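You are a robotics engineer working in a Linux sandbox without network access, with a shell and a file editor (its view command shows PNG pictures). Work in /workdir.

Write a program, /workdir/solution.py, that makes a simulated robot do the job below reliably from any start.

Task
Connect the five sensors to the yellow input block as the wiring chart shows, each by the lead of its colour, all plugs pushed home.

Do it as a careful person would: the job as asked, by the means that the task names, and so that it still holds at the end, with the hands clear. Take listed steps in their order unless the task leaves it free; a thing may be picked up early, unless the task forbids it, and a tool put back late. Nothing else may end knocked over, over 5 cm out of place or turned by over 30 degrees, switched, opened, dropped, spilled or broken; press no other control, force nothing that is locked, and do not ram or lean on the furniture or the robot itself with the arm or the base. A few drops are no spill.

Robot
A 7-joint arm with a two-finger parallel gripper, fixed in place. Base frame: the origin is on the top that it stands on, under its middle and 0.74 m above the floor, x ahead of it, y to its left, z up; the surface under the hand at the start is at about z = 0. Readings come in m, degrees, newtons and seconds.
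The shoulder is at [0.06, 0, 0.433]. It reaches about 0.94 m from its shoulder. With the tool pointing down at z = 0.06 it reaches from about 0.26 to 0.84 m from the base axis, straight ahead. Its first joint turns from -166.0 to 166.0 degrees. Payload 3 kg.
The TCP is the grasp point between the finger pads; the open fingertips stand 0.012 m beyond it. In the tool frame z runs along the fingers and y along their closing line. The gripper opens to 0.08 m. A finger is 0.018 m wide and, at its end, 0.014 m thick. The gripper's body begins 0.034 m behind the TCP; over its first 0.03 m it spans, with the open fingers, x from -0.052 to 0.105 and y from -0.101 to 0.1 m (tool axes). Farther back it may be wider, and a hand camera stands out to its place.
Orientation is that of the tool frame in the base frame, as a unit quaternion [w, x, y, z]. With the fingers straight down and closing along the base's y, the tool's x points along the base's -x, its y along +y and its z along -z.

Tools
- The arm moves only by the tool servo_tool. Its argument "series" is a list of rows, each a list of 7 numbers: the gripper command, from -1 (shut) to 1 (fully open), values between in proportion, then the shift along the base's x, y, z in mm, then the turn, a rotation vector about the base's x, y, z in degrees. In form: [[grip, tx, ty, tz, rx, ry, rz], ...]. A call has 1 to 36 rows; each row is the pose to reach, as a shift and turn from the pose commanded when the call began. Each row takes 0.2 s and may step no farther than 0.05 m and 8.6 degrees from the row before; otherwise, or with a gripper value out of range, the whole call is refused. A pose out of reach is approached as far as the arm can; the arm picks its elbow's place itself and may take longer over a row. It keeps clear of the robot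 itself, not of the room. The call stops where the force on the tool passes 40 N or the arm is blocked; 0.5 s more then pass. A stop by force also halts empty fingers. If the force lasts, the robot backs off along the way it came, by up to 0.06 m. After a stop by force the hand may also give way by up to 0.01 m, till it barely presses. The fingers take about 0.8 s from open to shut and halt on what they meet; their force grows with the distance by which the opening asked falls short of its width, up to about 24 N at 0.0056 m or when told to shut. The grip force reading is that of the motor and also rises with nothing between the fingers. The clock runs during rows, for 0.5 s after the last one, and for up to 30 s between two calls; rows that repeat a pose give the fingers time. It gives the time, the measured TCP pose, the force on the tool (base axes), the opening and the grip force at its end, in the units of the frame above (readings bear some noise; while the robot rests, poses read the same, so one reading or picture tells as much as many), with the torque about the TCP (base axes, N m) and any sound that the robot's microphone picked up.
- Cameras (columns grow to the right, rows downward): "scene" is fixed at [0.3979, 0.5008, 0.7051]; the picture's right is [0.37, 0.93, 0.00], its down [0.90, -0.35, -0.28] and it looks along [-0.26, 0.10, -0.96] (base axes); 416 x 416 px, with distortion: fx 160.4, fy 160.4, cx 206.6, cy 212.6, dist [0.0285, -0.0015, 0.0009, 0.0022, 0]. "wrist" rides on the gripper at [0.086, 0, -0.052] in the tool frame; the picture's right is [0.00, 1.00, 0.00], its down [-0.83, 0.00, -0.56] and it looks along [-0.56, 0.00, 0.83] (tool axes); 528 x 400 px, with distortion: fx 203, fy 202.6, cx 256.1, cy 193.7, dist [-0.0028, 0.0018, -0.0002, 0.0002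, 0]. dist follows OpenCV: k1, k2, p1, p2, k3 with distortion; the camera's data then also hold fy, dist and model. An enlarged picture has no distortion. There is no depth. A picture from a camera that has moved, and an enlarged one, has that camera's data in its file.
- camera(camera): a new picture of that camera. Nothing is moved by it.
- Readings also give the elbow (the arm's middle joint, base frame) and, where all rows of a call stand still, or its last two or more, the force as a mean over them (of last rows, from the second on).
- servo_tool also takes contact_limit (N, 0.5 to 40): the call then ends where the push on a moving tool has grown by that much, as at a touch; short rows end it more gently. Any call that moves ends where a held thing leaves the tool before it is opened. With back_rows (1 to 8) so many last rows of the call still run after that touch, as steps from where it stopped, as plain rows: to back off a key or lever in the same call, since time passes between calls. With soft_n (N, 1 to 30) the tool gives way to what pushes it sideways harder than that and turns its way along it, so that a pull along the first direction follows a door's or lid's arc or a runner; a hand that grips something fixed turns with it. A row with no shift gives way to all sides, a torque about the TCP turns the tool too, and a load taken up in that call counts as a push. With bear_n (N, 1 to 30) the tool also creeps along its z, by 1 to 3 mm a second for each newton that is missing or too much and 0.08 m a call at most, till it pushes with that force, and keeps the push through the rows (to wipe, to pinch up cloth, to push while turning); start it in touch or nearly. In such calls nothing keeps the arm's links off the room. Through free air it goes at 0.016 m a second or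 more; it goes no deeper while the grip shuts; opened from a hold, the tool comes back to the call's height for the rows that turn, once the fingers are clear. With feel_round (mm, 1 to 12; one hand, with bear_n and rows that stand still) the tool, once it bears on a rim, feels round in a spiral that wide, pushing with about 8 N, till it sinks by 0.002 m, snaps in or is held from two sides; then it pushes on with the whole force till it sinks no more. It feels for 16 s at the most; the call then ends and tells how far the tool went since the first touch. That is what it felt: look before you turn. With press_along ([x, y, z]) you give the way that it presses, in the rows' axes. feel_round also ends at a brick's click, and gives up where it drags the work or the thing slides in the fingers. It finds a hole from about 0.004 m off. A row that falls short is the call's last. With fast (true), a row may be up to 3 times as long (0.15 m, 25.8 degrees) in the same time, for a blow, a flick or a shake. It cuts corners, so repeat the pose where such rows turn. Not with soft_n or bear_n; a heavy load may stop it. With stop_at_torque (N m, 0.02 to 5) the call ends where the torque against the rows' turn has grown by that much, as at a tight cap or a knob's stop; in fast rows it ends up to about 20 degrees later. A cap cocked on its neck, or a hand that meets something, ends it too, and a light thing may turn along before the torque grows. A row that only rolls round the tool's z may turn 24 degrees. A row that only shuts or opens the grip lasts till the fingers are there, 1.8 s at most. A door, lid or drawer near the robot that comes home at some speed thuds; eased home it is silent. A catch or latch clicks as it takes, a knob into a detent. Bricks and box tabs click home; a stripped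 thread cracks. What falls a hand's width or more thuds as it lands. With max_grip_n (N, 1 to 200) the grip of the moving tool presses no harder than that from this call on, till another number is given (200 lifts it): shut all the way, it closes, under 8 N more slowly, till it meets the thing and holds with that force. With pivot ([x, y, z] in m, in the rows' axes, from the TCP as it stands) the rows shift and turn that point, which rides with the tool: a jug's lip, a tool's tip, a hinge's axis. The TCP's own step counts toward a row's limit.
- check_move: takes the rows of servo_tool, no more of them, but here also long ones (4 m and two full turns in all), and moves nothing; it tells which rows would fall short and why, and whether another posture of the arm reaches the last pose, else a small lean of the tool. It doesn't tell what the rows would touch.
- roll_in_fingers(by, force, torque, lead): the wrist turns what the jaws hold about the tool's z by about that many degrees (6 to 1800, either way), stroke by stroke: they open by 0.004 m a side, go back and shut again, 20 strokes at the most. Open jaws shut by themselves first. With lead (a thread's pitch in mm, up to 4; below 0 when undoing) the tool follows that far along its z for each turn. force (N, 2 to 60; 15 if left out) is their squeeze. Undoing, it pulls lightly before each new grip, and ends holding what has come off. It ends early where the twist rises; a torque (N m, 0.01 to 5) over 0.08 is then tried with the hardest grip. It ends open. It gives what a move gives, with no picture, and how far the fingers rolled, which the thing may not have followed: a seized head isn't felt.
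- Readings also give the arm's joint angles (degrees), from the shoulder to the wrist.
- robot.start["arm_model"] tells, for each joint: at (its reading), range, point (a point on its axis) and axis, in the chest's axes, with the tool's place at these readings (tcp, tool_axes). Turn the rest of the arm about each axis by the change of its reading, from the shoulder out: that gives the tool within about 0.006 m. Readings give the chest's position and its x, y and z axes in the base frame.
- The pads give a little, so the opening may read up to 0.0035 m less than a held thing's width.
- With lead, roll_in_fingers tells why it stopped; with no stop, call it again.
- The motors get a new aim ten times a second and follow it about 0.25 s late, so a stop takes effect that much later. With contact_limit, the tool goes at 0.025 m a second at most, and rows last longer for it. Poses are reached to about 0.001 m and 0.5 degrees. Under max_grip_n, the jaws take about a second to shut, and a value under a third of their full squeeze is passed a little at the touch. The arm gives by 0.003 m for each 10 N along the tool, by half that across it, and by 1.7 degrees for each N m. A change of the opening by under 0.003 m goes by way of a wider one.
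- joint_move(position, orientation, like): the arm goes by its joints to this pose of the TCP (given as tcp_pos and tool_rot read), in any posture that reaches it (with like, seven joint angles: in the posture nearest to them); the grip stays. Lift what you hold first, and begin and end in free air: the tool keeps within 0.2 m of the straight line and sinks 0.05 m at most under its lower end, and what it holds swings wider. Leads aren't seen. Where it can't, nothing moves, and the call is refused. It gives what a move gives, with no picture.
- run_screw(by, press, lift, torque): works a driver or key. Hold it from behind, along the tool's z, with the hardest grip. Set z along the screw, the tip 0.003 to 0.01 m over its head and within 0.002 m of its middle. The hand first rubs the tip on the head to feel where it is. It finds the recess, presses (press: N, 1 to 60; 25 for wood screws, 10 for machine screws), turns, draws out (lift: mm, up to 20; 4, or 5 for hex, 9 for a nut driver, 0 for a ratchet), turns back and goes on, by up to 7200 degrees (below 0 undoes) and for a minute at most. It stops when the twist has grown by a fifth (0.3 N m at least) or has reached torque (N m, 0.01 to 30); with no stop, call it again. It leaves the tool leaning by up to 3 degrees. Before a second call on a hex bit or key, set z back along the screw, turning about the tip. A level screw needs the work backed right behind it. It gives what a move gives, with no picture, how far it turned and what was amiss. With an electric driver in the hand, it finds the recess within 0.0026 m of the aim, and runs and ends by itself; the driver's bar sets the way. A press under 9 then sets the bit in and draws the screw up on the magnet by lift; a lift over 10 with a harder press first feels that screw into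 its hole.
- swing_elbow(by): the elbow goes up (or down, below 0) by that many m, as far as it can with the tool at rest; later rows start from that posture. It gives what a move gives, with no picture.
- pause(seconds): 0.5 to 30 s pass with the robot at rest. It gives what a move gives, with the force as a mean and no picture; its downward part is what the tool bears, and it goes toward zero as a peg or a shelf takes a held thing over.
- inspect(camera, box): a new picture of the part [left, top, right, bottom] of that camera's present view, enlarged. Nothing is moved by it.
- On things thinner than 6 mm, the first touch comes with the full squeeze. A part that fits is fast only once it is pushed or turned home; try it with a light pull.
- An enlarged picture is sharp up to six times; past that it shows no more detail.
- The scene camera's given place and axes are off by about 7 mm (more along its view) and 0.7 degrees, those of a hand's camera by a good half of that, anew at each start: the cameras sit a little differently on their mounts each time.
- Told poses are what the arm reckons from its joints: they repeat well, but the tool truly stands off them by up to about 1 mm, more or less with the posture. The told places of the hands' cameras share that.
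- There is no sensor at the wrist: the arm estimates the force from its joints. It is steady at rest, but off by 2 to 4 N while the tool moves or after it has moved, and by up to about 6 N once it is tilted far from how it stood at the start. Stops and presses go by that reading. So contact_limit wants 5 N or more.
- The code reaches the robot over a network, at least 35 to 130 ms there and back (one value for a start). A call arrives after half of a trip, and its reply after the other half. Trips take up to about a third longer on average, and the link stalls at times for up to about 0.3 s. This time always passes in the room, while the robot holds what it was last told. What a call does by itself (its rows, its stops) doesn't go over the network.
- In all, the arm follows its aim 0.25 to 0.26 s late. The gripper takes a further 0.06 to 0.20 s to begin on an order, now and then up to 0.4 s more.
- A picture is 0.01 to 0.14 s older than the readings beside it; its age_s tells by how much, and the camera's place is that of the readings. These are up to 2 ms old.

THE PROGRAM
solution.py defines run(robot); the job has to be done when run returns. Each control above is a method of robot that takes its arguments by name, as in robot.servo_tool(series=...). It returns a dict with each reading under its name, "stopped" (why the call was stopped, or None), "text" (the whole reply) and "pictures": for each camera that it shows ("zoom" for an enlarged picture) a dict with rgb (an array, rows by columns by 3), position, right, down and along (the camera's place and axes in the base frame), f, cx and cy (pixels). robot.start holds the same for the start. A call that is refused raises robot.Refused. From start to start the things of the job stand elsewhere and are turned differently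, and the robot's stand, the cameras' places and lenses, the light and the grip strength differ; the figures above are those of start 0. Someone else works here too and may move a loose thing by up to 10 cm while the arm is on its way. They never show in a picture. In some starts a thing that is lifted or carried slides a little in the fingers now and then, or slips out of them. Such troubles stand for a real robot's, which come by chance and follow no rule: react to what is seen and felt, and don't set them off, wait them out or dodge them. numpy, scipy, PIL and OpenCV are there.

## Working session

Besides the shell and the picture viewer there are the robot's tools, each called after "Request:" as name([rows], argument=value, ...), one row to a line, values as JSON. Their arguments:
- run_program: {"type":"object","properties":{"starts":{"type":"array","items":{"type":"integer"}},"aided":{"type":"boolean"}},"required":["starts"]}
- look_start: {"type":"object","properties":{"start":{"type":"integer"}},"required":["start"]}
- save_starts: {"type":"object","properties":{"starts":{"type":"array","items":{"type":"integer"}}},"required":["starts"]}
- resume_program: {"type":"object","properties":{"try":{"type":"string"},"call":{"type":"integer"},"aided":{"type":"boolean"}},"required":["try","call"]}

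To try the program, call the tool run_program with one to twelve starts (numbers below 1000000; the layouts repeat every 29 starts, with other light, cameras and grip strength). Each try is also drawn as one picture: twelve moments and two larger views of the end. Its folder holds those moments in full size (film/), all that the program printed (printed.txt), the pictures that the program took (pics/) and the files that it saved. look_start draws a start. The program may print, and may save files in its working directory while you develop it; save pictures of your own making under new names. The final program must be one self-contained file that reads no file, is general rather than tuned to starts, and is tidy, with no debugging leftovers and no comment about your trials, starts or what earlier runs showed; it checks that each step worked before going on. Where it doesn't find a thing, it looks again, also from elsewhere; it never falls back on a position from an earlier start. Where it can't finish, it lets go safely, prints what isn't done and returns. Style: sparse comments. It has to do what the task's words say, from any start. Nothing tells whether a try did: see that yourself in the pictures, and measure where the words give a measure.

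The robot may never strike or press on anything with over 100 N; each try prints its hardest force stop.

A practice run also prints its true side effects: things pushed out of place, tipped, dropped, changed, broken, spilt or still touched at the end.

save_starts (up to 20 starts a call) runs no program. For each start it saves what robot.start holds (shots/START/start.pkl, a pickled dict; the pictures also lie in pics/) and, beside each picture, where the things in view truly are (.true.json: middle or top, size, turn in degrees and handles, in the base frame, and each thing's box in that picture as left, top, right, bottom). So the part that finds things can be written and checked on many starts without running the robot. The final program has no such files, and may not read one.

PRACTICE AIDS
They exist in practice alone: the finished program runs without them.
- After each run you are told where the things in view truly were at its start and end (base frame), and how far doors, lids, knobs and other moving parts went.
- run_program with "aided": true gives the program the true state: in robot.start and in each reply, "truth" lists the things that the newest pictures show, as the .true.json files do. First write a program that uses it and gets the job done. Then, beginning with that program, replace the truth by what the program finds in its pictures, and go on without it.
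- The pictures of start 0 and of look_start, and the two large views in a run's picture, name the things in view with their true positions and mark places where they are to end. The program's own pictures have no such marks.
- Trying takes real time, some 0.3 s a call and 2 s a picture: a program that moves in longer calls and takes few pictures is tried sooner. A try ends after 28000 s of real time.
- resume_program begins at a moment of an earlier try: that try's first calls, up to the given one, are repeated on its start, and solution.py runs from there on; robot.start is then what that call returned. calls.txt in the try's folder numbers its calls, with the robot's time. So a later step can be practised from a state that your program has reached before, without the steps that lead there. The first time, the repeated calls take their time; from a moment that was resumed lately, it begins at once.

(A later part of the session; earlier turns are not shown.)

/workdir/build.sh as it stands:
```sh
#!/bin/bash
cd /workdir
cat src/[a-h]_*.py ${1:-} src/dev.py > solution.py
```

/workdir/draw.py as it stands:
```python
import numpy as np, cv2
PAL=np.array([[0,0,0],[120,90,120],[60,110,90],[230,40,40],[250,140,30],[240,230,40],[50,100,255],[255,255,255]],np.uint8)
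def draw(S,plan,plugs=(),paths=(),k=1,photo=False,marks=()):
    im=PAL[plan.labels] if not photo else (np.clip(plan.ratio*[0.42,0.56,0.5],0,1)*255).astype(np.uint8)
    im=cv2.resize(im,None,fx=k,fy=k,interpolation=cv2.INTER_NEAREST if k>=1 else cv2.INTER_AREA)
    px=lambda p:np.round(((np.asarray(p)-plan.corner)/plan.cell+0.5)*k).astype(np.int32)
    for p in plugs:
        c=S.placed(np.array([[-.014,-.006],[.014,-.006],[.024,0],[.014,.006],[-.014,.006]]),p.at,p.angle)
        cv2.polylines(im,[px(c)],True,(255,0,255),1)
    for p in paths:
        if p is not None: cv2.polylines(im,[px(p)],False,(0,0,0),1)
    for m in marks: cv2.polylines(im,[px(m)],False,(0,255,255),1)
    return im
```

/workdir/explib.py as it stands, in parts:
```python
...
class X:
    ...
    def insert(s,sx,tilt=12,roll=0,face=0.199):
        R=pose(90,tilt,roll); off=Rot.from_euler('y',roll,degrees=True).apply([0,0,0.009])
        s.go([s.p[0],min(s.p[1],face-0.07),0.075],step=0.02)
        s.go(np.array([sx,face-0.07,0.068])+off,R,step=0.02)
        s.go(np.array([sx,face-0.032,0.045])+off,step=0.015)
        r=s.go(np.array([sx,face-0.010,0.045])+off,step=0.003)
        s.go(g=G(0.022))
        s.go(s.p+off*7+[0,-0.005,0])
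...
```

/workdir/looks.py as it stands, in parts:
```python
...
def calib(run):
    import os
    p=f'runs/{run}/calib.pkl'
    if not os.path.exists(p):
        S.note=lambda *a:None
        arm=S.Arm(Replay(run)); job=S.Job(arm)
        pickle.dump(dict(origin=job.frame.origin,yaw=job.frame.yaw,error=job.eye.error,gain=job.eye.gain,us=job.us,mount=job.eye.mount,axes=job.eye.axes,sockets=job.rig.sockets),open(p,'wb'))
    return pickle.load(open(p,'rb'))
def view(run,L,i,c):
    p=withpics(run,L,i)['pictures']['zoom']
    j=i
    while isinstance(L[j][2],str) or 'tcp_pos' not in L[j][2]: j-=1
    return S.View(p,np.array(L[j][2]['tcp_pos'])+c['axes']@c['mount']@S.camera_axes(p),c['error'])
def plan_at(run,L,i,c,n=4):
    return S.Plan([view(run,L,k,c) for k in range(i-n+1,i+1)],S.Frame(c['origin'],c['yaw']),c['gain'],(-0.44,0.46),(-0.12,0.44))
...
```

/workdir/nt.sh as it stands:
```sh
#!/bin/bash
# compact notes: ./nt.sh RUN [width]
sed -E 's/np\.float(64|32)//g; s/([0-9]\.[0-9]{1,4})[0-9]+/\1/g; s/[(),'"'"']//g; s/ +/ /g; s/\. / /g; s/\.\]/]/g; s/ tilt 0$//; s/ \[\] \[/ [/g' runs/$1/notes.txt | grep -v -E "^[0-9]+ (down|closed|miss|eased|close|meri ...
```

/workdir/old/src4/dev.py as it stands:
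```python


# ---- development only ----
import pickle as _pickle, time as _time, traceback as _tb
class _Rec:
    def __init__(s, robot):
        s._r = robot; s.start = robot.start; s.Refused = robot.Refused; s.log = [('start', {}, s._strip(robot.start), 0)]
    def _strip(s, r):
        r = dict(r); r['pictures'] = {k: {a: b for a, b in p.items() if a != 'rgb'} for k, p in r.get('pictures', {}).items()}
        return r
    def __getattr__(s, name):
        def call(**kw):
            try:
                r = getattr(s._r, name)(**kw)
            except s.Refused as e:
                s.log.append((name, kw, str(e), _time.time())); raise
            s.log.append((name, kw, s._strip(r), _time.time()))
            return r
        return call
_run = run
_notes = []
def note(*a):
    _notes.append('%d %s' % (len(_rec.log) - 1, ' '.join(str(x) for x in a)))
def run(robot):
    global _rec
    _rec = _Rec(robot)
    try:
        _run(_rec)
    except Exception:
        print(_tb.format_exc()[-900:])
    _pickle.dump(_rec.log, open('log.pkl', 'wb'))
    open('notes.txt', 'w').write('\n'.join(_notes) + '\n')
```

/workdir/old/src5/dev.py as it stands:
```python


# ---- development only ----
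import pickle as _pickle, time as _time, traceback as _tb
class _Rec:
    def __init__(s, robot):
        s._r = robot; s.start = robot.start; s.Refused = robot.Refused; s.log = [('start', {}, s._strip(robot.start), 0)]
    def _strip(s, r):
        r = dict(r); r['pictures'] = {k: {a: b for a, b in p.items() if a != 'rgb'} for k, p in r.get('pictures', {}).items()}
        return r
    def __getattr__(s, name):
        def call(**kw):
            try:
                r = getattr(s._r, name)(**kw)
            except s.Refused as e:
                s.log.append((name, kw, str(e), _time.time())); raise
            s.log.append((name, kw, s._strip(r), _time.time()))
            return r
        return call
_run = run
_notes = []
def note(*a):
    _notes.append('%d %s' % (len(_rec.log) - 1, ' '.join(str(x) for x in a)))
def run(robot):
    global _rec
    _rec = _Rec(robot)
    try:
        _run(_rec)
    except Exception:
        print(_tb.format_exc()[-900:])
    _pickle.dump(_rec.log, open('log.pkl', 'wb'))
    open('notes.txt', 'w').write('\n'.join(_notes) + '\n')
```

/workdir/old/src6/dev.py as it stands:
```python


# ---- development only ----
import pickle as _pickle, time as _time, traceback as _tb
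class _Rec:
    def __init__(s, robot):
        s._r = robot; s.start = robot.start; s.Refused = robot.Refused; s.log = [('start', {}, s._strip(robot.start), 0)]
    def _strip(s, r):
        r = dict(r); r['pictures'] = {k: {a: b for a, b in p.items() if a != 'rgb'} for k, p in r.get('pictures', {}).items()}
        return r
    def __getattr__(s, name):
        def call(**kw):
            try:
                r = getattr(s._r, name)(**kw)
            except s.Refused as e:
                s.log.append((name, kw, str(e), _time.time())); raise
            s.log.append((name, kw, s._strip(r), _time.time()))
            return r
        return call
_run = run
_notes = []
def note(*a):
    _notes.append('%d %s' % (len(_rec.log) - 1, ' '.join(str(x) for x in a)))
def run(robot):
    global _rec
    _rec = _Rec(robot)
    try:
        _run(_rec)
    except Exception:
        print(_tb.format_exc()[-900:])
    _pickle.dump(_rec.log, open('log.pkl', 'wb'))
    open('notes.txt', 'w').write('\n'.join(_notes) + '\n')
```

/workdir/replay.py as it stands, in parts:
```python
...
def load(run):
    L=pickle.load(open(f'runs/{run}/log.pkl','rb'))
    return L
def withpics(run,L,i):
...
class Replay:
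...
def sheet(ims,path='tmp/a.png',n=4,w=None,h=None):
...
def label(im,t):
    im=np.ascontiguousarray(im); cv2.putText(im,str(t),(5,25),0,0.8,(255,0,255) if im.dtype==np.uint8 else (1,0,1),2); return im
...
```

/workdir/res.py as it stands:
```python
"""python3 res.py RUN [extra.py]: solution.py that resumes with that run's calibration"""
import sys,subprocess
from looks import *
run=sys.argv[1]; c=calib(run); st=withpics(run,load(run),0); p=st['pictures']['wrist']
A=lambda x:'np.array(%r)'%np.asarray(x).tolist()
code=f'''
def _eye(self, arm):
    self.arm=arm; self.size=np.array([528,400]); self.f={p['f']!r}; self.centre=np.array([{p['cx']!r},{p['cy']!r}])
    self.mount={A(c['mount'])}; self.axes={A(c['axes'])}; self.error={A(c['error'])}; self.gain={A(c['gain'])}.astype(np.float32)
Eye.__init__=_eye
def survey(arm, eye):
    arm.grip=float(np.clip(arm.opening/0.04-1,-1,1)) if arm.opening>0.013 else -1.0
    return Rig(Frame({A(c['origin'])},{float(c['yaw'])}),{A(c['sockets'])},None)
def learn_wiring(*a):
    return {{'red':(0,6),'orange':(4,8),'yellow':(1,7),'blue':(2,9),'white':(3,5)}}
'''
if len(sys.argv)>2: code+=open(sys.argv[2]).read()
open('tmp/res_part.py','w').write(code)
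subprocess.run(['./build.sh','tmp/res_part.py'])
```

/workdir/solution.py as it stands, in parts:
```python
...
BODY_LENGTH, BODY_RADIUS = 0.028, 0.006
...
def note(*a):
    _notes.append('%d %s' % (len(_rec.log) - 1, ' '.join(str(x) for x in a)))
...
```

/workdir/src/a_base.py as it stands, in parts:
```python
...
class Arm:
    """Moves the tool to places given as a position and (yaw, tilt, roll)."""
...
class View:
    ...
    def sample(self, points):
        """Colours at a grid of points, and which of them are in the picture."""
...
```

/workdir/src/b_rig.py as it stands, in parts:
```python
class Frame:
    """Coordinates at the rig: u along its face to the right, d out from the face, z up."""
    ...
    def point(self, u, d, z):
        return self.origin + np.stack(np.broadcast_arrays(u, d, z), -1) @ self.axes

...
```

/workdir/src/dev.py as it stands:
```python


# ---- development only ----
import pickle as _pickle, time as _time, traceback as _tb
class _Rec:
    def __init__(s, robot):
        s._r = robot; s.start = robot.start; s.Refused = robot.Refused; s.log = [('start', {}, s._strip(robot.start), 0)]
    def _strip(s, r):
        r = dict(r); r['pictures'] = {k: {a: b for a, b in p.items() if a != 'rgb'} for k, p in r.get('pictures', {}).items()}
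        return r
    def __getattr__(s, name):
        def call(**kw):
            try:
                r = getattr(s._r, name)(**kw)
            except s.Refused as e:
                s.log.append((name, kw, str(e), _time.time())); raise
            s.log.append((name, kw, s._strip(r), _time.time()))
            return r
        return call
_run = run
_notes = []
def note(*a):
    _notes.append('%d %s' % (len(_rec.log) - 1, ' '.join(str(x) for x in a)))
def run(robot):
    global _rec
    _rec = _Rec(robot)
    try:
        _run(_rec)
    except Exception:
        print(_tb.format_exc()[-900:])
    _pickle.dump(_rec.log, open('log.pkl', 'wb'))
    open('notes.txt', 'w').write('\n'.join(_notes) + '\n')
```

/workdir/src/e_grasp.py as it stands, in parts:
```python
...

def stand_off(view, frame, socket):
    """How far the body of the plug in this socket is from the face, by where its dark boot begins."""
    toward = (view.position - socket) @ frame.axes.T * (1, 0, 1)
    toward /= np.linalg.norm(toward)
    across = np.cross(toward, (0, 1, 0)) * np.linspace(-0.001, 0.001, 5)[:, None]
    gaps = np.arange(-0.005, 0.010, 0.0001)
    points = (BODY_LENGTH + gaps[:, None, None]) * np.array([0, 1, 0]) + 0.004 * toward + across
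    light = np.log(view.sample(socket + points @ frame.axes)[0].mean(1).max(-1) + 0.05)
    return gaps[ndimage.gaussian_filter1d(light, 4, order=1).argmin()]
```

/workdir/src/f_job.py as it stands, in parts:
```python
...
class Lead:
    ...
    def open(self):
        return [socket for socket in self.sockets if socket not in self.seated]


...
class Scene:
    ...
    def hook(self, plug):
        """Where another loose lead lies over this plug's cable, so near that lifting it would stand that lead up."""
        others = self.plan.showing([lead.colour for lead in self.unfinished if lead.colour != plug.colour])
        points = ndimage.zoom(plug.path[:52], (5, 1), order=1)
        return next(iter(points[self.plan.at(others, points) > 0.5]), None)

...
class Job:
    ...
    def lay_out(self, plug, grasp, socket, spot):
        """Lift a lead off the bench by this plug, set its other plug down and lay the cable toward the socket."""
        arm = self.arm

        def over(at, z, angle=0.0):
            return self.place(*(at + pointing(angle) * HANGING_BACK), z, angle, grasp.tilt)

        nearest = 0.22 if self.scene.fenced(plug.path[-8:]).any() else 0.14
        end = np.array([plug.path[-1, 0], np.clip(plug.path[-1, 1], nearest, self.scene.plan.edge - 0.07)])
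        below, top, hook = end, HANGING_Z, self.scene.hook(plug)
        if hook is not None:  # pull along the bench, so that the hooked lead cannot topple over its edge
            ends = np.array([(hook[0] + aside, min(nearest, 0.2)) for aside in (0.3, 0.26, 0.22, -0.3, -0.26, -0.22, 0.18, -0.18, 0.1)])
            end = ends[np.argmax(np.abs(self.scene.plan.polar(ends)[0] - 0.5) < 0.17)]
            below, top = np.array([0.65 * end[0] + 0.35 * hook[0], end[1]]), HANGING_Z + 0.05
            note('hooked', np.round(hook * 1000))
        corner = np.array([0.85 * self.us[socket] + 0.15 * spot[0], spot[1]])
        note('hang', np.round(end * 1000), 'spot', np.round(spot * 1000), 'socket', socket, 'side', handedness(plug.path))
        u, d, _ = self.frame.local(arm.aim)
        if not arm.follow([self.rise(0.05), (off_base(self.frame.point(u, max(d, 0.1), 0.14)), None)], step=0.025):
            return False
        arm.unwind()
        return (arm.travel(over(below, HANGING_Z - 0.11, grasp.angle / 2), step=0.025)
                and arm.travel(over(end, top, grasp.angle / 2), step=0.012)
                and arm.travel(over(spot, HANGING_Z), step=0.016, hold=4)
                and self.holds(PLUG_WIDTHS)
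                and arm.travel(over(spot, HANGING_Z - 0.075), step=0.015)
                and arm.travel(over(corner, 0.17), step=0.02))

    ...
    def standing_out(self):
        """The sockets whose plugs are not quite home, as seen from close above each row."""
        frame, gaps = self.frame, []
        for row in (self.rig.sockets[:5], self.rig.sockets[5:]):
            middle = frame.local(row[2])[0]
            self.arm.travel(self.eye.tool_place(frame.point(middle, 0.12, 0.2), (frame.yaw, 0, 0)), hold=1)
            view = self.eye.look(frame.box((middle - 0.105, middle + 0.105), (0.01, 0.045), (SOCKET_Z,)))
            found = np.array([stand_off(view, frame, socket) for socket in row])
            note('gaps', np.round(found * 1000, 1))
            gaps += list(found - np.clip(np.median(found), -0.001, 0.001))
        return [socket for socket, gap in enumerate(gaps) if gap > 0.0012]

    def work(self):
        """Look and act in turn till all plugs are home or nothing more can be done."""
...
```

View /workdir/tmp/a.png

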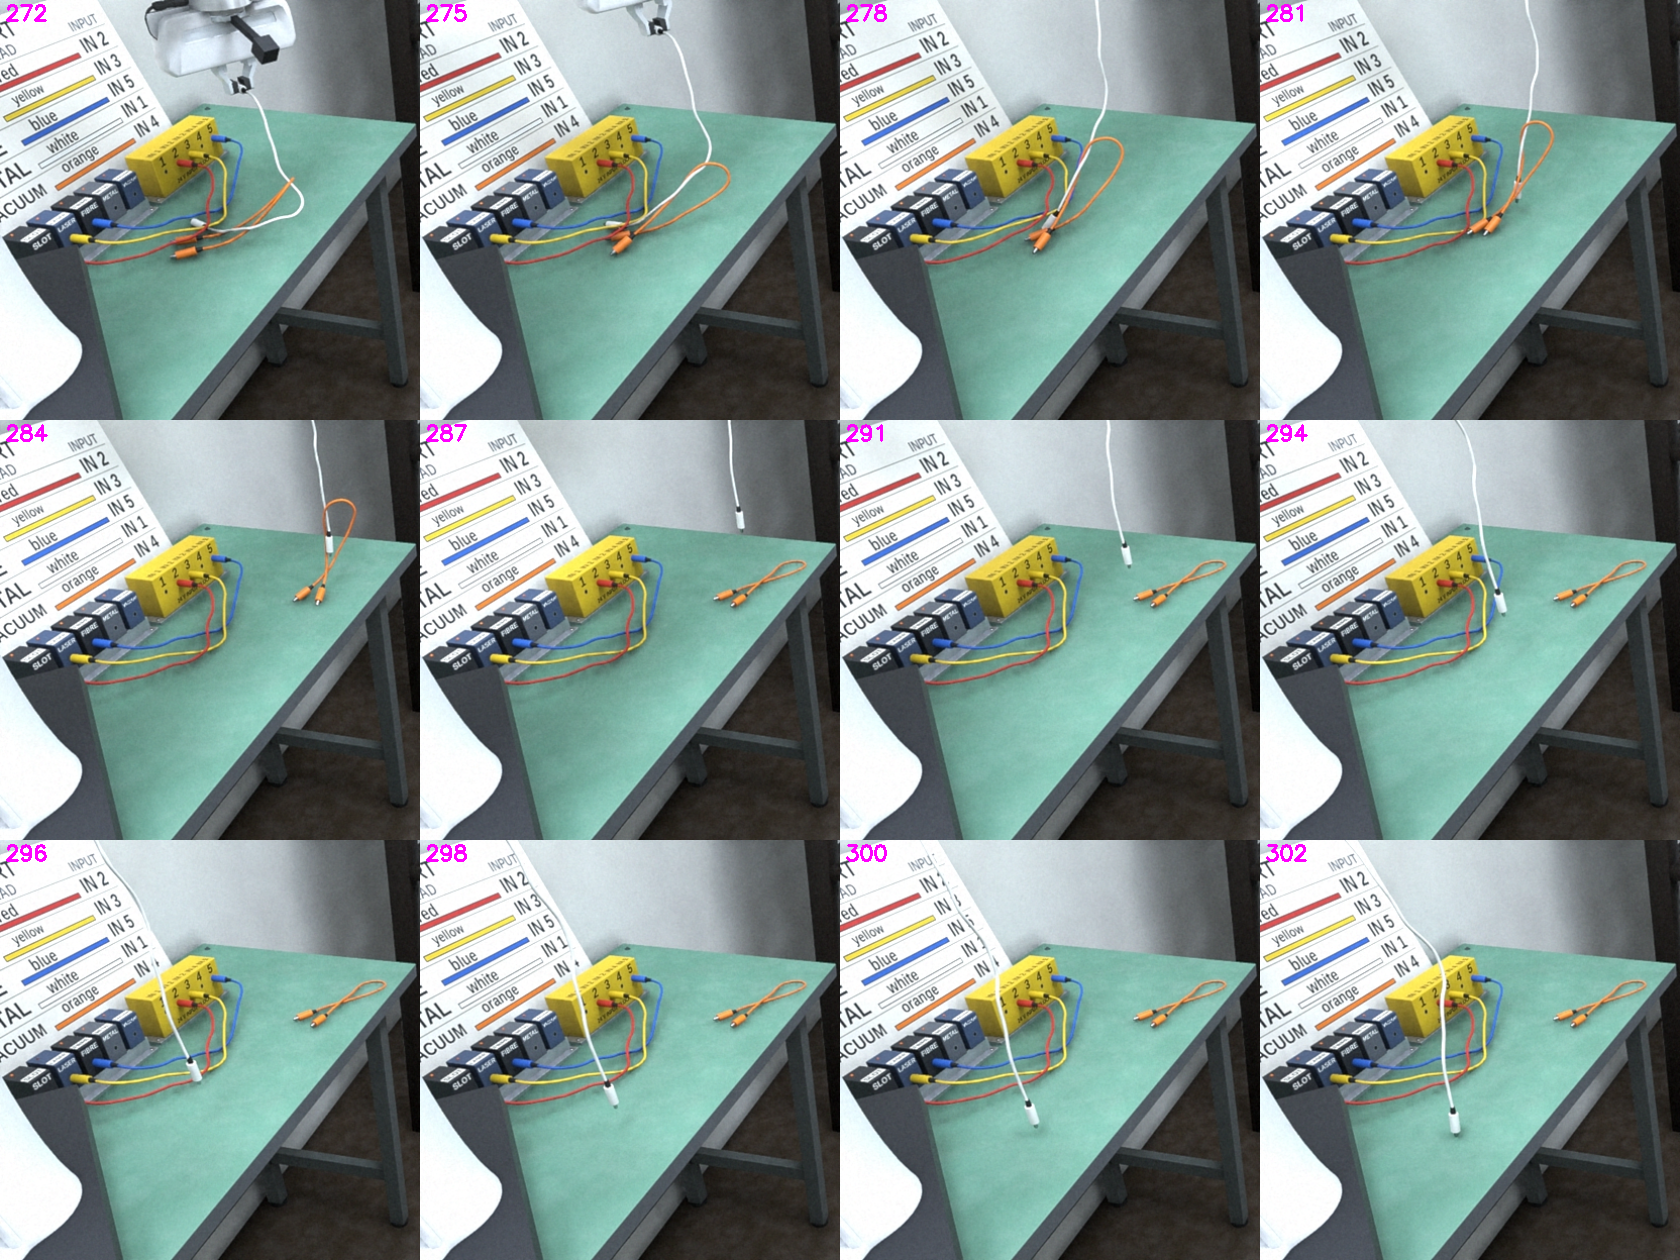

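```bash
cd /workdir && python3 - <<'EOF'
def sub(f,a,b):
    s=open(f).read(); assert s.count(a)==1,(f,a,s.count(a)); open(f,'w').write(s.replace(a,b))
F='src/f_job.py'
sub(F,"(hook[0] + aside, min(nearest, 0.2))","(hook[0] + aside, 0.09)")
sub(F,"np.array([0.65 * end[0] + 0.35 * hook[0], end[1]])","np.array([0.7 * end[0] + 0.3 * hook[0], 0.15])")
sub(F,"# pull along the bench, so that","# pull along the bench and inward, so that")
EOF
cat > tmp/ex4.py <<'EOF'
def _b(self,*a):
    self.arm.robot.inspect(camera='scene',box=[64, 127, 182, 246]); print(self.arm.sounds); raise Stuck
Job.bring=_b
def run(robot):
    try: Job(Arm(robot)).work()
    except Stuck: pass
EOF
python3 res.py 030_start78 tmp/ex4.py
```

```text
(no output)
```

Request:
resume_program(try="030_start78", call=218)

```text
start 78: the program ran to its end; ended at 295 s after 24 calls; force stops 0; side effects: white lead b is still touched; picture: runs/036_start78/film.png
truly, at the start (base frame, m): red lead middle [0.461, 0.363, 0.002]; red plug middle [0.367, 0.431, 0.006], turned 43.0 degrees; red plug middle [0.398, 0.46, 0.006], turned 43.0 degrees; yellow lead middle [0.29, 0.161, 0.002]; yellow plug middle [0.186, 0.211, 0.006], turned 54.0 degrees; yellow plug middle [0.211, 0.245, 0.006], turned 54.0 degrees; blue lead middle [0.54, 0.468, 0.002]; blue plug middle [0.429, 0.501, 0.006], turned 63.0 degrees; blue plug middle [0.448, 0.538, 0.006], turned 63.0 degrees; white lead middle [0.359, 0.257, 0.005]; white plug middle [0.305, 0.362, 0.006], turned 19.0 degrees; white plug middle [0.345, 0.371, 0.006], turned 18.0 degrees; orange lead middle [0.338, 0.251, 0.003]; orange plug middle [0.231, 0.296, 0.006], turned 57.0 degrees; orange plug middle [0.255, 0.331, 0.006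], turned 58.0 degrees; wiring chart middle [0.155, 0.553, 0.145], turned 45.0 degrees
truly, at the end (base frame, m): red lead middle [0.272, 0.354, 0.026]; red plug middle [0.113, 0.304, 0.045], turned 45.0 degrees; red plug middle [0.321, 0.513, 0.045], turned 45.0 degrees; yellow lead middle [0.301, 0.382, 0.023]; yellow plug middle [0.145, 0.336, 0.046], turned 46.0 degrees; yellow plug middle [0.346, 0.538, 0.045], turned 45.0 degrees; blue lead middle [0.334, 0.43, 0.024]; blue plug middle [0.177, 0.368, 0.045], turned 45.0 degrees; blue plug middle [0.396, 0.587, 0.045], turned 45.0 degrees; white lead middle [0.409, 0.295, 0.052]; white plug middle [0.289, 0.211, 0.006], turned 112.0 degrees; white plug middle [0.357, 0.375, 0.162], turned 45.0 degrees; orange lead middle [0.389, 0.408, 0.005]; orange plug middle [0.322, 0.326, 0.006], turned -30.0 degrees; orange plug middle [0.303, 0.328, 0.006], turned -51.0 degrees; wiring chart middle [0.155, 0.553, 0.145], turned 45.0 degrees
[]
```

Request:
resume_program(try="030_start78", call=201)

```text
start 78: the program ran to its end; ended at 297 s after 44 calls; force stops 0; side effects: orange lead a is still touched; picture: runs/037_start78/film.png
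truly, at the start (base frame, m): red lead middle [0.461, 0.363, 0.002]; red plug middle [0.367, 0.431, 0.006], turned 43.0 degrees; red plug middle [0.398, 0.46, 0.006], turned 43.0 degrees; yellow lead middle [0.29, 0.161, 0.002]; yellow plug middle [0.186, 0.211, 0.006], turned 54.0 degrees; yellow plug middle [0.211, 0.245, 0.006], turned 54.0 degrees; blue lead middle [0.54, 0.468, 0.002]; blue plug middle [0.429, 0.501, 0.006], turned 63.0 degrees; blue plug middle [0.448, 0.538, 0.006], turned 63.0 degrees; white lead middle [0.359, 0.257, 0.005]; white plug middle [0.305, 0.362, 0.006], turned 19.0 degrees; white plug middle [0.345, 0.371, 0.006], turned 18.0 degrees; orange lead middle [0.338, 0.251, 0.003]; orange plug middle [0.231, 0.296, 0.006], turned 57.0 degrees; orange plug middle [0.255, 0.331, 0.006], turned 58.0 degrees; wiring chart middle [0.155, 0.553, 0.145], turned 45.0 degrees
truly, at the end (base frame, m): red lead middle [0.272, 0.353, 0.027]; red plug middle [0.113, 0.304, 0.045], turned 45.0 degrees; red plug middle [0.321, 0.513, 0.045], turned 45.0 degrees; yellow lead middle [0.302, 0.381, 0.026]; yellow plug middle [0.145, 0.336, 0.045], turned 46.0 degrees; yellow plug middle [0.346, 0.538, 0.045], turned 45.0 degrees; blue lead middle [0.334, 0.43, 0.023]; blue plug middle [0.177, 0.368, 0.045], turned 46.0 degrees; blue plug middle [0.396, 0.587, 0.045], turned 45.0 degrees; white lead middle [0.44, 0.334, 0.005]; white plug middle [0.321, 0.335, 0.006], turned -81.0 degrees; white plug middle [0.355, 0.383, 0.006], turned -138.0 degrees; orange lead middle [0.472, 0.351, 0.061]; orange plug middle [0.364, 0.362, 0.162], turned 45.0 degrees; orange plug middle [0.565, 0.488, 0.011], turned -56.0 degrees; wiring chart middle [0.155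, 0.553, 0.145], turned 45.0 degrees
[]
```

```bash
cd /workdir && sed -n '/^25 pick/,/^75 /p' runs/030_start83/notes.txt | grep -v choices | cut -c1-150 | grep -v look; tail -12 runs/030_start83/notes.txt | cut -c1-150; python3 - <<'EOF'
import sys; sys.path.insert(0,'.')
from looks import *
run='030_start83'; L=load(run); c=calib(run); fr=S.Frame(c['origin'],c['yaw'])
ims=[]
for i in (364,366):
    ims.append(withpics(run,L,i)['pictures']['zoom']['rgb'][::-1,::-1])
for i in (52,75,103,126,362):
    try:
        u,d=np.meshgrid(np.arange(-0.29,-0.16,0.0004),np.arange(-0.01,0.09,0.0004))
        while L[i][0]!='inspect': i-=1
        v=view(run,L,i-3,c); rgb,seen=v.sample(fr.point(u,d,0.045)); ims.append(label(rgb,i))
    except Exception as e: print(i,e)
sheet(ims,n=4,w=420,h=320)
EOF
```

```text
25 pick red [47. 67.] -25 turn 10 gap 0.001 tilt 15 roll 0
27 close [2.2 0.4] -0.0 1.58
28 regrasp turn 10 gap 0.001 tilt 15 roll 0
30 down -0.3 F -0.3
31 closed 0.0105
31 hang [ 75. 140.] spot [ 39. 200.] socket 0 side 1
39 carry to 0 roll 0
41 pushed [] [ 0.   3.1 -0.2] [ 0.1 -6.8 -1.7] 0.0105
42 bore ['snap'] [-0.1 -1.1  0.1] [  3.6 -23.4  -3.9] 0.0105
53 pick red [ 19. 196.] -78 turn 0 gap 0.002 tilt 0 roll 0
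55 close [2.7 0.5] 0.6 1.58
56 regrasp turn 0 gap 0.002 tilt 0 roll 0
58 down 0.5 F -0.8
59 closed 0.0104
62 carry to 6 roll 0
64 pushed [] [-0.5  4.2 -0.1] [  1.6 -10.1  -0.7] 0.0104
65 bore ['snap'] [-0.1 -0.5 -0.2] [ -1.2 -25.    2.7] 0.0104
329 carry to 3 roll 0
331 pushed [] [-0.1  2.7  0.3] [ -0.4 -10.6   0.5] 0.0105
332 bore ['snap'] [-0.1 -1.5  0.4] [  0.5 -24.4   0.6] 0.0105
343 look []
345 gaps [ 0.4 -0.2  0.3 -0.1  0.7]
347 gaps [0.1 1.9 0.  0.3 0. ]
347 press again 6 None
349 carry to 6 roll 0
352 bore again []
362 look []
364 gaps [ 0.4 -0.3  0.3 -0.2  0.6]
366 gaps [0.1 0.5 0.2 0.3 0. ]
```

View /workdir/tmp/a.png

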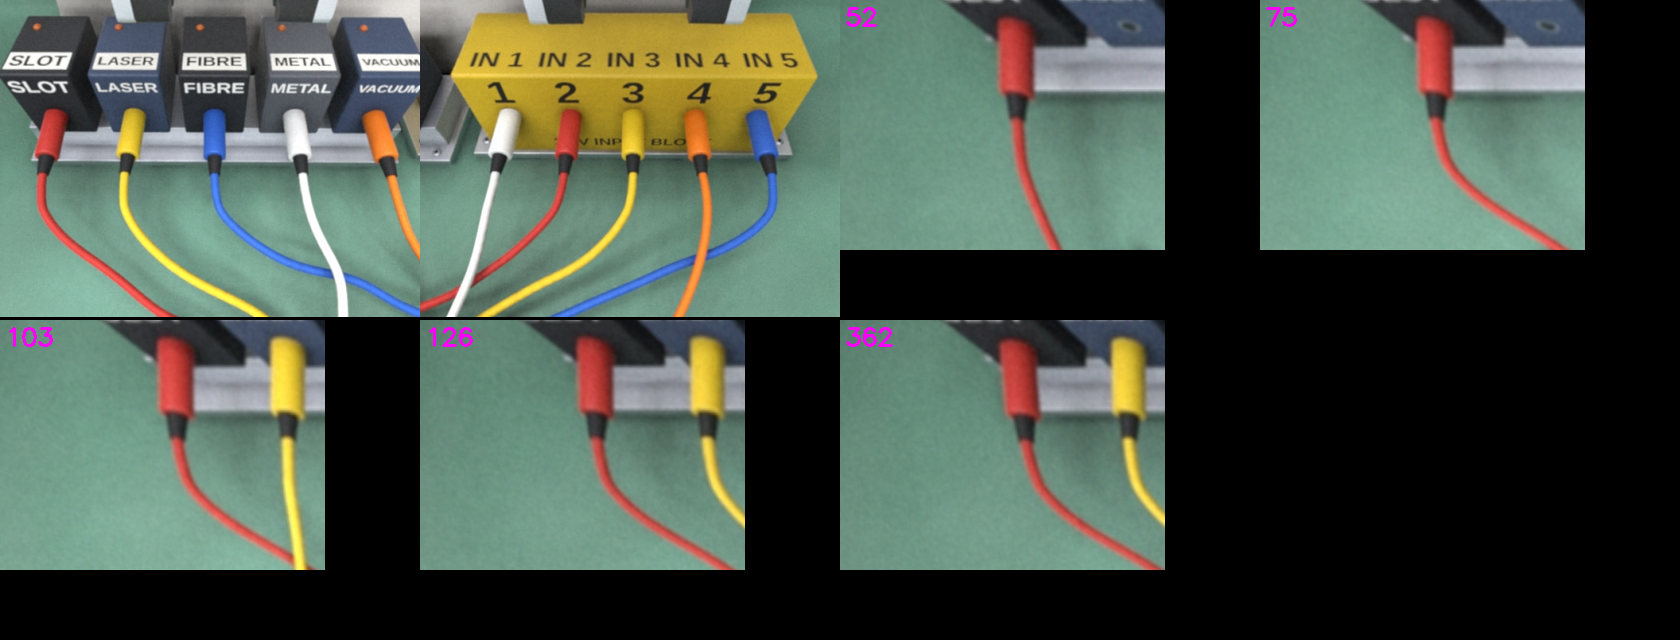

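```bash
cd /workdir && ./nt.sh 030_start83 150 | sed -n '/^142 /,$p' | cut -c1-130; python3 - <<'EOF'
import sys; sys.path.insert(0,'.')
from looks import *
run='030_start83'; L=load(run); c=calib(run); fr=S.Frame(c['origin'],c['yaw'])
ims=[]
for l in open(f'runs/{run}/notes.txt'):
    if ' look ' in l and int(l.split()[0])>160:
        i=int(l.split()[0]); p=plan_at(run,L,i,c)
        ims.append(label(cv2.resize(draw(S,p,photo=True)[110:480,150:790],None,fx=0.66,fy=0.66,interpolation=cv2.INTER_AREA),i))
sheet(ims,n=4)
EOF
```

```text
142 look [o [-99 30 0 -75 30 -14] b [122 126 -35 169 152 -34] w [-10 70 -59]]
143 pick blue [122 126] -35 turn 0 gap 0.00 tilt 15 roll 0
146 regrasp turn 0 gap 0.00 tilt 15 roll 0
149 hang [155 173] spot [124 190] socket 2 side 1
179 look [o [-97 30 0 -74 30 -14] b [2] [136 192 -88] w [-9 70 -60]]
180 pick blue [136 192] -88 turn 0 gap 0.00 tilt 0 roll 0
183 regrasp turn 0 gap 0.00 tilt 0 roll 0
203 look [o [-74 30 -14 -98 31 0] w [-10 70 -59]]
204 drag orange index 30 [-62 201] 1 to [-49 395] lift 0.0 merit 11.3
220 look [o [-53 223 -1 -87 224 3] w []]
221 pick orange [-53 223] -1 turn 0 gap 0.00 tilt 0 roll 0
224 regrasp turn 0 gap 0.00 tilt 0 roll 0
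227 hang [-40 233] spot [214 190] socket 4 side 0
248 look [o [4] [175 221 -94] w []]
249 pick orange [175 221] -94 turn 0 gap 0.00 tilt 0 roll 0
252 regrasp turn 0 gap 0.00 tilt 0 roll 0
272 look [w []]
273 drag white index 34 [-167 126] 25 to [-225 296] lift 0.0 merit 7.1
290 look [w [-66 220 -44]]
291 pick white [-66 220] -44 turn 0 gap 0.00 tilt 0 roll 0
294 regrasp turn 0 gap 0.00 tilt 0 roll 0
297 hang [-104 161] spot [-204 175] socket 5 side -1
319 look [w [5] [-165 201 101]]
320 pick white [-165 201] 101 turn 0 gap 0.00 tilt 0 roll 0
323 regrasp turn 0 gap 0.00 tilt 0 roll 0
343 look []
345 gaps [ 0.4 -0.2 0.3 -0.1 0.7]
347 gaps [0.1 1.9 0 0.3 0 ]
347 press again 6 None
352 bore again []
362 look []
364 gaps [ 0.4 -0.3 0.3 -0.2 0.6]
366 gaps [0.1 0.5 0.2 0.3 0 ]
```

View /workdir/tmp/a.png

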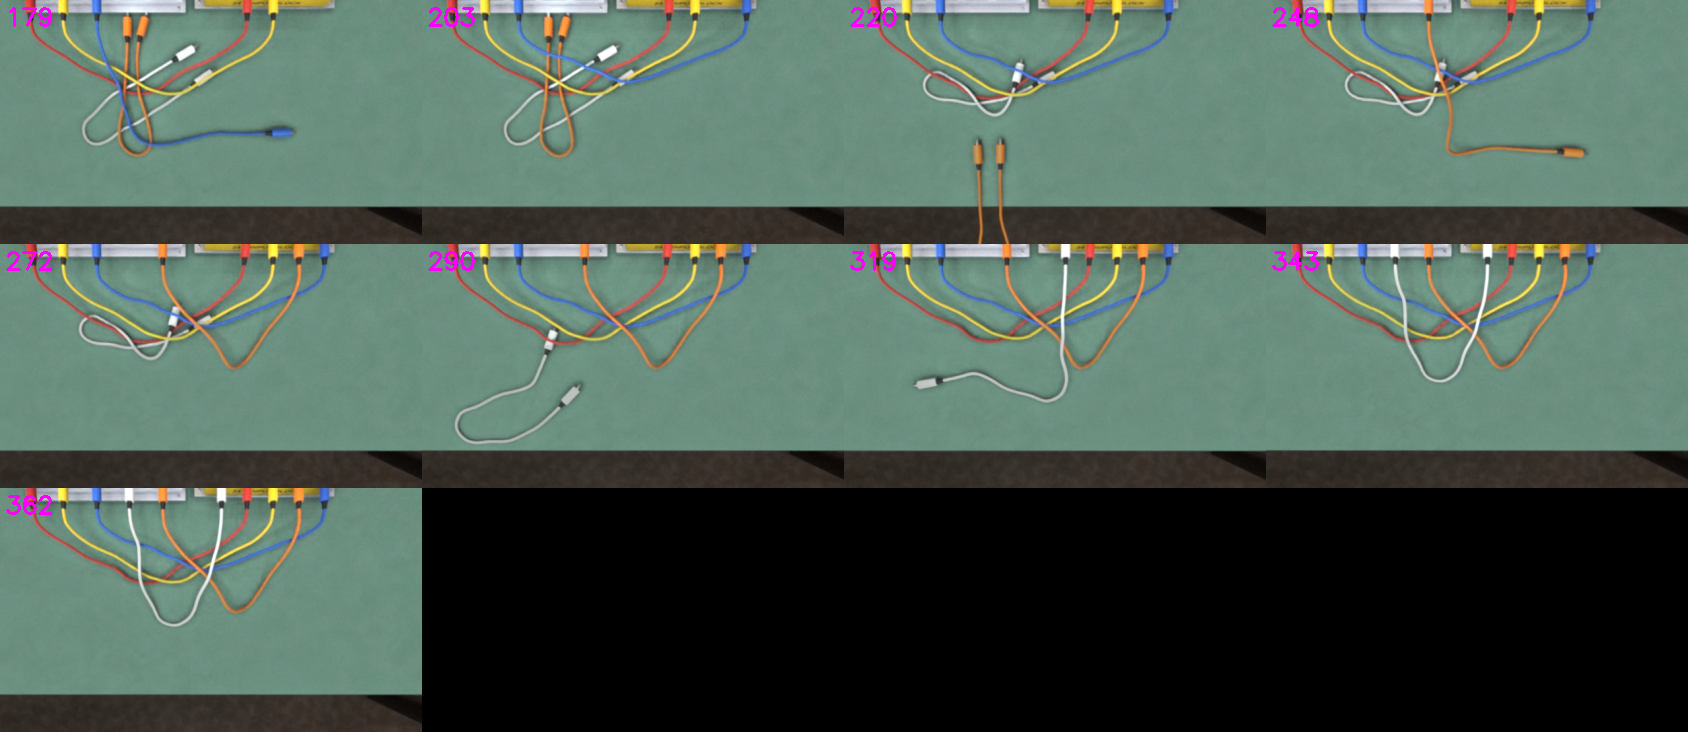

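```bash
cd /workdir && python3 - <<'EOF'
def sub(f,a,b):
    s=open(f).read(); assert s.count(a)==1,(f,a,s.count(a)); open(f,'w').write(s.replace(a,b))
E,F='src/e_grasp.py','src/f_job.py'
s=open(E).read(); a=s.index('def stand_off')
s=s[:a]+'''def stand_off(view, frame, socket):
    """How far the dark boot of the plug in this socket is from where it belongs: outward, and to the side."""
    toward = (view.position - socket) @ frame.axes.T * (1, 0, 1)
    toward /= np.linalg.norm(toward)
    shifts, band = np.arange(-0.008, 0.010, 0.0001)[:, None, None], np.linspace(-0.001, 0.001, 5)[:, None]
    outward, across = np.array([0, 1, 0]), np.cross(toward, (0, 1, 0))

    def light(points):
        points = BODY_LENGTH * outward + 0.004 * toward + points
        return np.log(view.sample(socket + points @ frame.axes)[0].mean(1).max(-1) + 0.05)

    gap = shifts[ndimage.gaussian_filter1d(light(shifts * outward + band * across), 4, order=1).argmin()].item()
    skew = shifts[ndimage.uniform_filter1d(light(shifts * across + (band + gap + 0.003) * outward), 70).argmin()].item()
    return gap, skew


'''
open(E,'w').write(s)
sub(F,'''        frame, gaps = self.frame, []
''','''        frame, offsets = self.frame, []
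''')
sub(F,'''            gaps += list(found - np.clip(np.median(found), -0.001, 0.001))
        return [socket for socket, gap in enumerate(gaps) if gap > 0.0012]
''','''            offsets += list(found - np.clip(np.median(found, axis=0), -0.001, 0.001))
        return [socket for socket, (gap, skew) in enumerate(offsets) if gap > 0.0012 or abs(skew) > 0.002]
''')
sub(F,"note('gaps', np.round(found * 1000, 1))","note('gaps', np.round(found[:, 0] * 1000, 1), 'skew', np.round(found[:, 1] * 1000, 1))")
EOF
./build.sh; python3 - <<'EOF'
import sys,glob; sys.path.insert(0,'.')
from looks import *
for run in sorted(glob.glob('runs/024*')+glob.glob('runs/030*')):
    run=run[5:]
    idx=[int(l.split()[0]) for l in open(f'runs/{run}/notes.txt') if ' gaps ' in l]
    if not idx: continue
    import os
    if not os.path.exists(f'runs/{run}/calib.pkl'):
        import importlib.util
        sp=importlib.util.spec_from_file_location('old',f'runs/{run}/solution.py'); O=importlib.util.module_from_spec(sp); sys.modules['old']=O; sp.loader.exec_module(O); O.note=lambda *a:None
        job=O.Job(O.Arm(Replay(run)))
        pickle.dump(dict(origin=job.frame.origin,yaw=job.frame.yaw,error=job.eye.error,gain=job.eye.gain,us=job.us,mount=job.eye.mount,axes=job.eye.axes,sockets=job.rig.sockets),open(f'runs/{run}/calib.pkl','wb'))
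    L=load(run); c=calib(run); fr=S.Frame(c['origin'],c['yaw'])
    for a,b in zip(idx[::2],idx[1::2]):
        F=np.array([S.stand_off(view(run,L,i,c),fr,s) for i,row in ((a,c['sockets'][:5]),(b,c['sockets'][5:])) for s in row])*1000
        print(run[9:],' '.join('%4.1f'%x for x in F[:,0]),'|',' '.join('%4.1f'%x for x in F[:,1]))
EOF
```

```text
30 -0.2 -0.0 -0.0  0.2  0.2  0.2  0.4  1.0  0.5  0.2 | -0.6 -0.3 -0.3 -0.0 -0.1 -0.5 -0.1 -0.0 -0.3 -0.1
38  0.2  0.3  0.1  0.5  0.2 -0.1 -0.1 -0.2 -0.1 -0.2 |  0.1  0.1 -0.3  0.4  0.2 -0.1 -0.1  0.3 -0.0  0.3
41 -0.4 -0.2 -0.0 -0.1 -0.0  0.4  0.5  0.6  0.3  0.2 | -0.7 -0.0 -0.4 -0.1 -0.0 -0.0  0.1 -0.1  0.1  0.3
44 -0.0 -0.0  0.2  0.5  0.2  0.4  0.6  0.8  0.6  0.7 | -0.8 -0.7 -0.2 -0.0  0.3 -0.1  0.2 -0.0  0.1  0.2
46 -0.0 -0.0 -0.0  0.1  0.2  0.2  0.2  0.2  0.2  0.1 | -0.6 -0.4 -0.3  0.1  0.1 -0.2 -0.0  0.1  0.1  0.1
48 -0.2 -0.5 -0.3 -0.3 -0.5 -0.3 -0.1  0.4 -0.1 -0.5 | -0.1 -0.1 -0.2  0.2 -0.3  0.3 -0.1  0.3  0.2  0.7
51  0.2  0.3  0.8  0.7  0.8  0.4  0.2  0.3  0.5  0.3 | -0.1 -0.4 -0.5 -0.4  0.4 -0.6 -0.1  0.1 -0.0  0.3
53 -0.4 -0.1 -0.0 -0.1 -0.0 -0.3 -0.2 -0.0 -0.2 -0.3 | -0.1 -0.1 -0.0  0.1  0.2 -0.1 -0.0  0.2  0.1  0.2
55 -0.6 -0.6 -0.7 -0.8 -0.8 -0.8 -0.7 -1.2 -0.9 -1.1 |  0.1  0.2  0.2  0.3  0.2 -0.0 -0.0  0.2 -0.0  0.2
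57 -0.3 -0.0  0.1 -0.2 -0.0 -0.0 -0.0 -0.2 -0.0 -0.5 |  0.1 -0.0  0.1  0.5  0.4  0.2  0.5  0.6  0.5  0.6
61  0.3  0.2  0.7  0.2  0.3  0.2  0.1  0.2 -0.0 -0.4 | -0.0 -0.4 -0.8 -0.2  0.1  0.2  0.1  0.2  0.1  0.5
63 -0.3  0.4  1.3 -0.0 -0.1 -0.4 -0.5 -0.1  0.2 -0.0 | -0.3 -1.2 -1.1 -0.1 -0.1 -0.3  0.1 -0.0 -0.0  0.2
63 -0.4  0.3  0.8 -0.2 -0.4 -0.3 -0.4 -0.1  0.1 -0.2 | -0.0 -0.8 -0.0  0.3  0.3  0.2  0.5  0.4  0.4  0.5
64 -0.0 -0.0  0.1  0.4 -0.0 -0.0 -0.0 -0.0  0.1  0.3 | -0.3 -0.2 -0.1  0.3  0.3 -0.2 -0.3 -0.3 -0.4  0.1
66  1.0 -0.7 -0.3 -0.2 -0.3 -0.3 -0.4 -0.4 -0.4 -0.5 |  0.2 -0.1 -0.3 -0.0 -0.0 -0.2  0.2 -0.0 -0.0  0.3
66 -0.6 -1.1 -0.6 -0.6 -0.7 -0.4 -0.5 -0.5 -0.5 -0.7 | -0.3 -0.2 -0.3 -0.0  0.1 -0.2  0.1  0.1  0.1  0.5
69  0.1 -0.1 -0.2 -0.2 -0.1 -0.2 -0.1 -0.0 -0.2 -0.8 |  0.3 -0.1 -0.0 -0.0 -0.0 -0.0  0.2  1.5  0.4  1.3
70  0.9 -0.4 -0.4 -0.3 -0.3  0.3  0.3  0.5  0.4  0.3 | -0.3 -0.2 -0.2 -0.2 -0.1 -0.0  0.2  0.4  0.2  0.4
70  0.2 -0.1 -0.1 -0.1 -0.1  0.2  0.3  0.5  0.3  0.3 | -0.2 -0.1  0.1  0.2  0.4 -0.0  0.2  0.4  0.2  0.4
77  0.7  0.4  0.5  0.6  0.5  0.2  0.3  0.8  0.5  0.3 | -0.2 -0.8 -0.7 -0.1 -0.0 -0.4 -0.2 -0.1 -0.0  0.2
83  0.4 -0.2  0.3 -0.1  0.7  0.1  1.9 -0.0  0.3 -0.0 | -2.7 -0.0 -0.4 -0.0  0.4 -0.1  2.1 -0.0 -0.0  0.1
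83  0.4 -0.3  0.3 -0.2  0.6  0.1  0.5  0.2  0.3 -0.0 | -2.7 -0.1 -0.4 -0.0  0.4 -0.3 -0.2 -0.1 -0.1 -0.0
85 -0.2 -0.4 -0.2  0.1  0.9  0.3  0.2  0.2 -0.0 -0.1 | -0.3 -0.1 -0.1  0.2  1.0 -0.0  0.3  0.4  0.4  0.6
```

```bash
cd /workdir && ./build.sh && cp -r src old/src7
```

```text
(no output)
```

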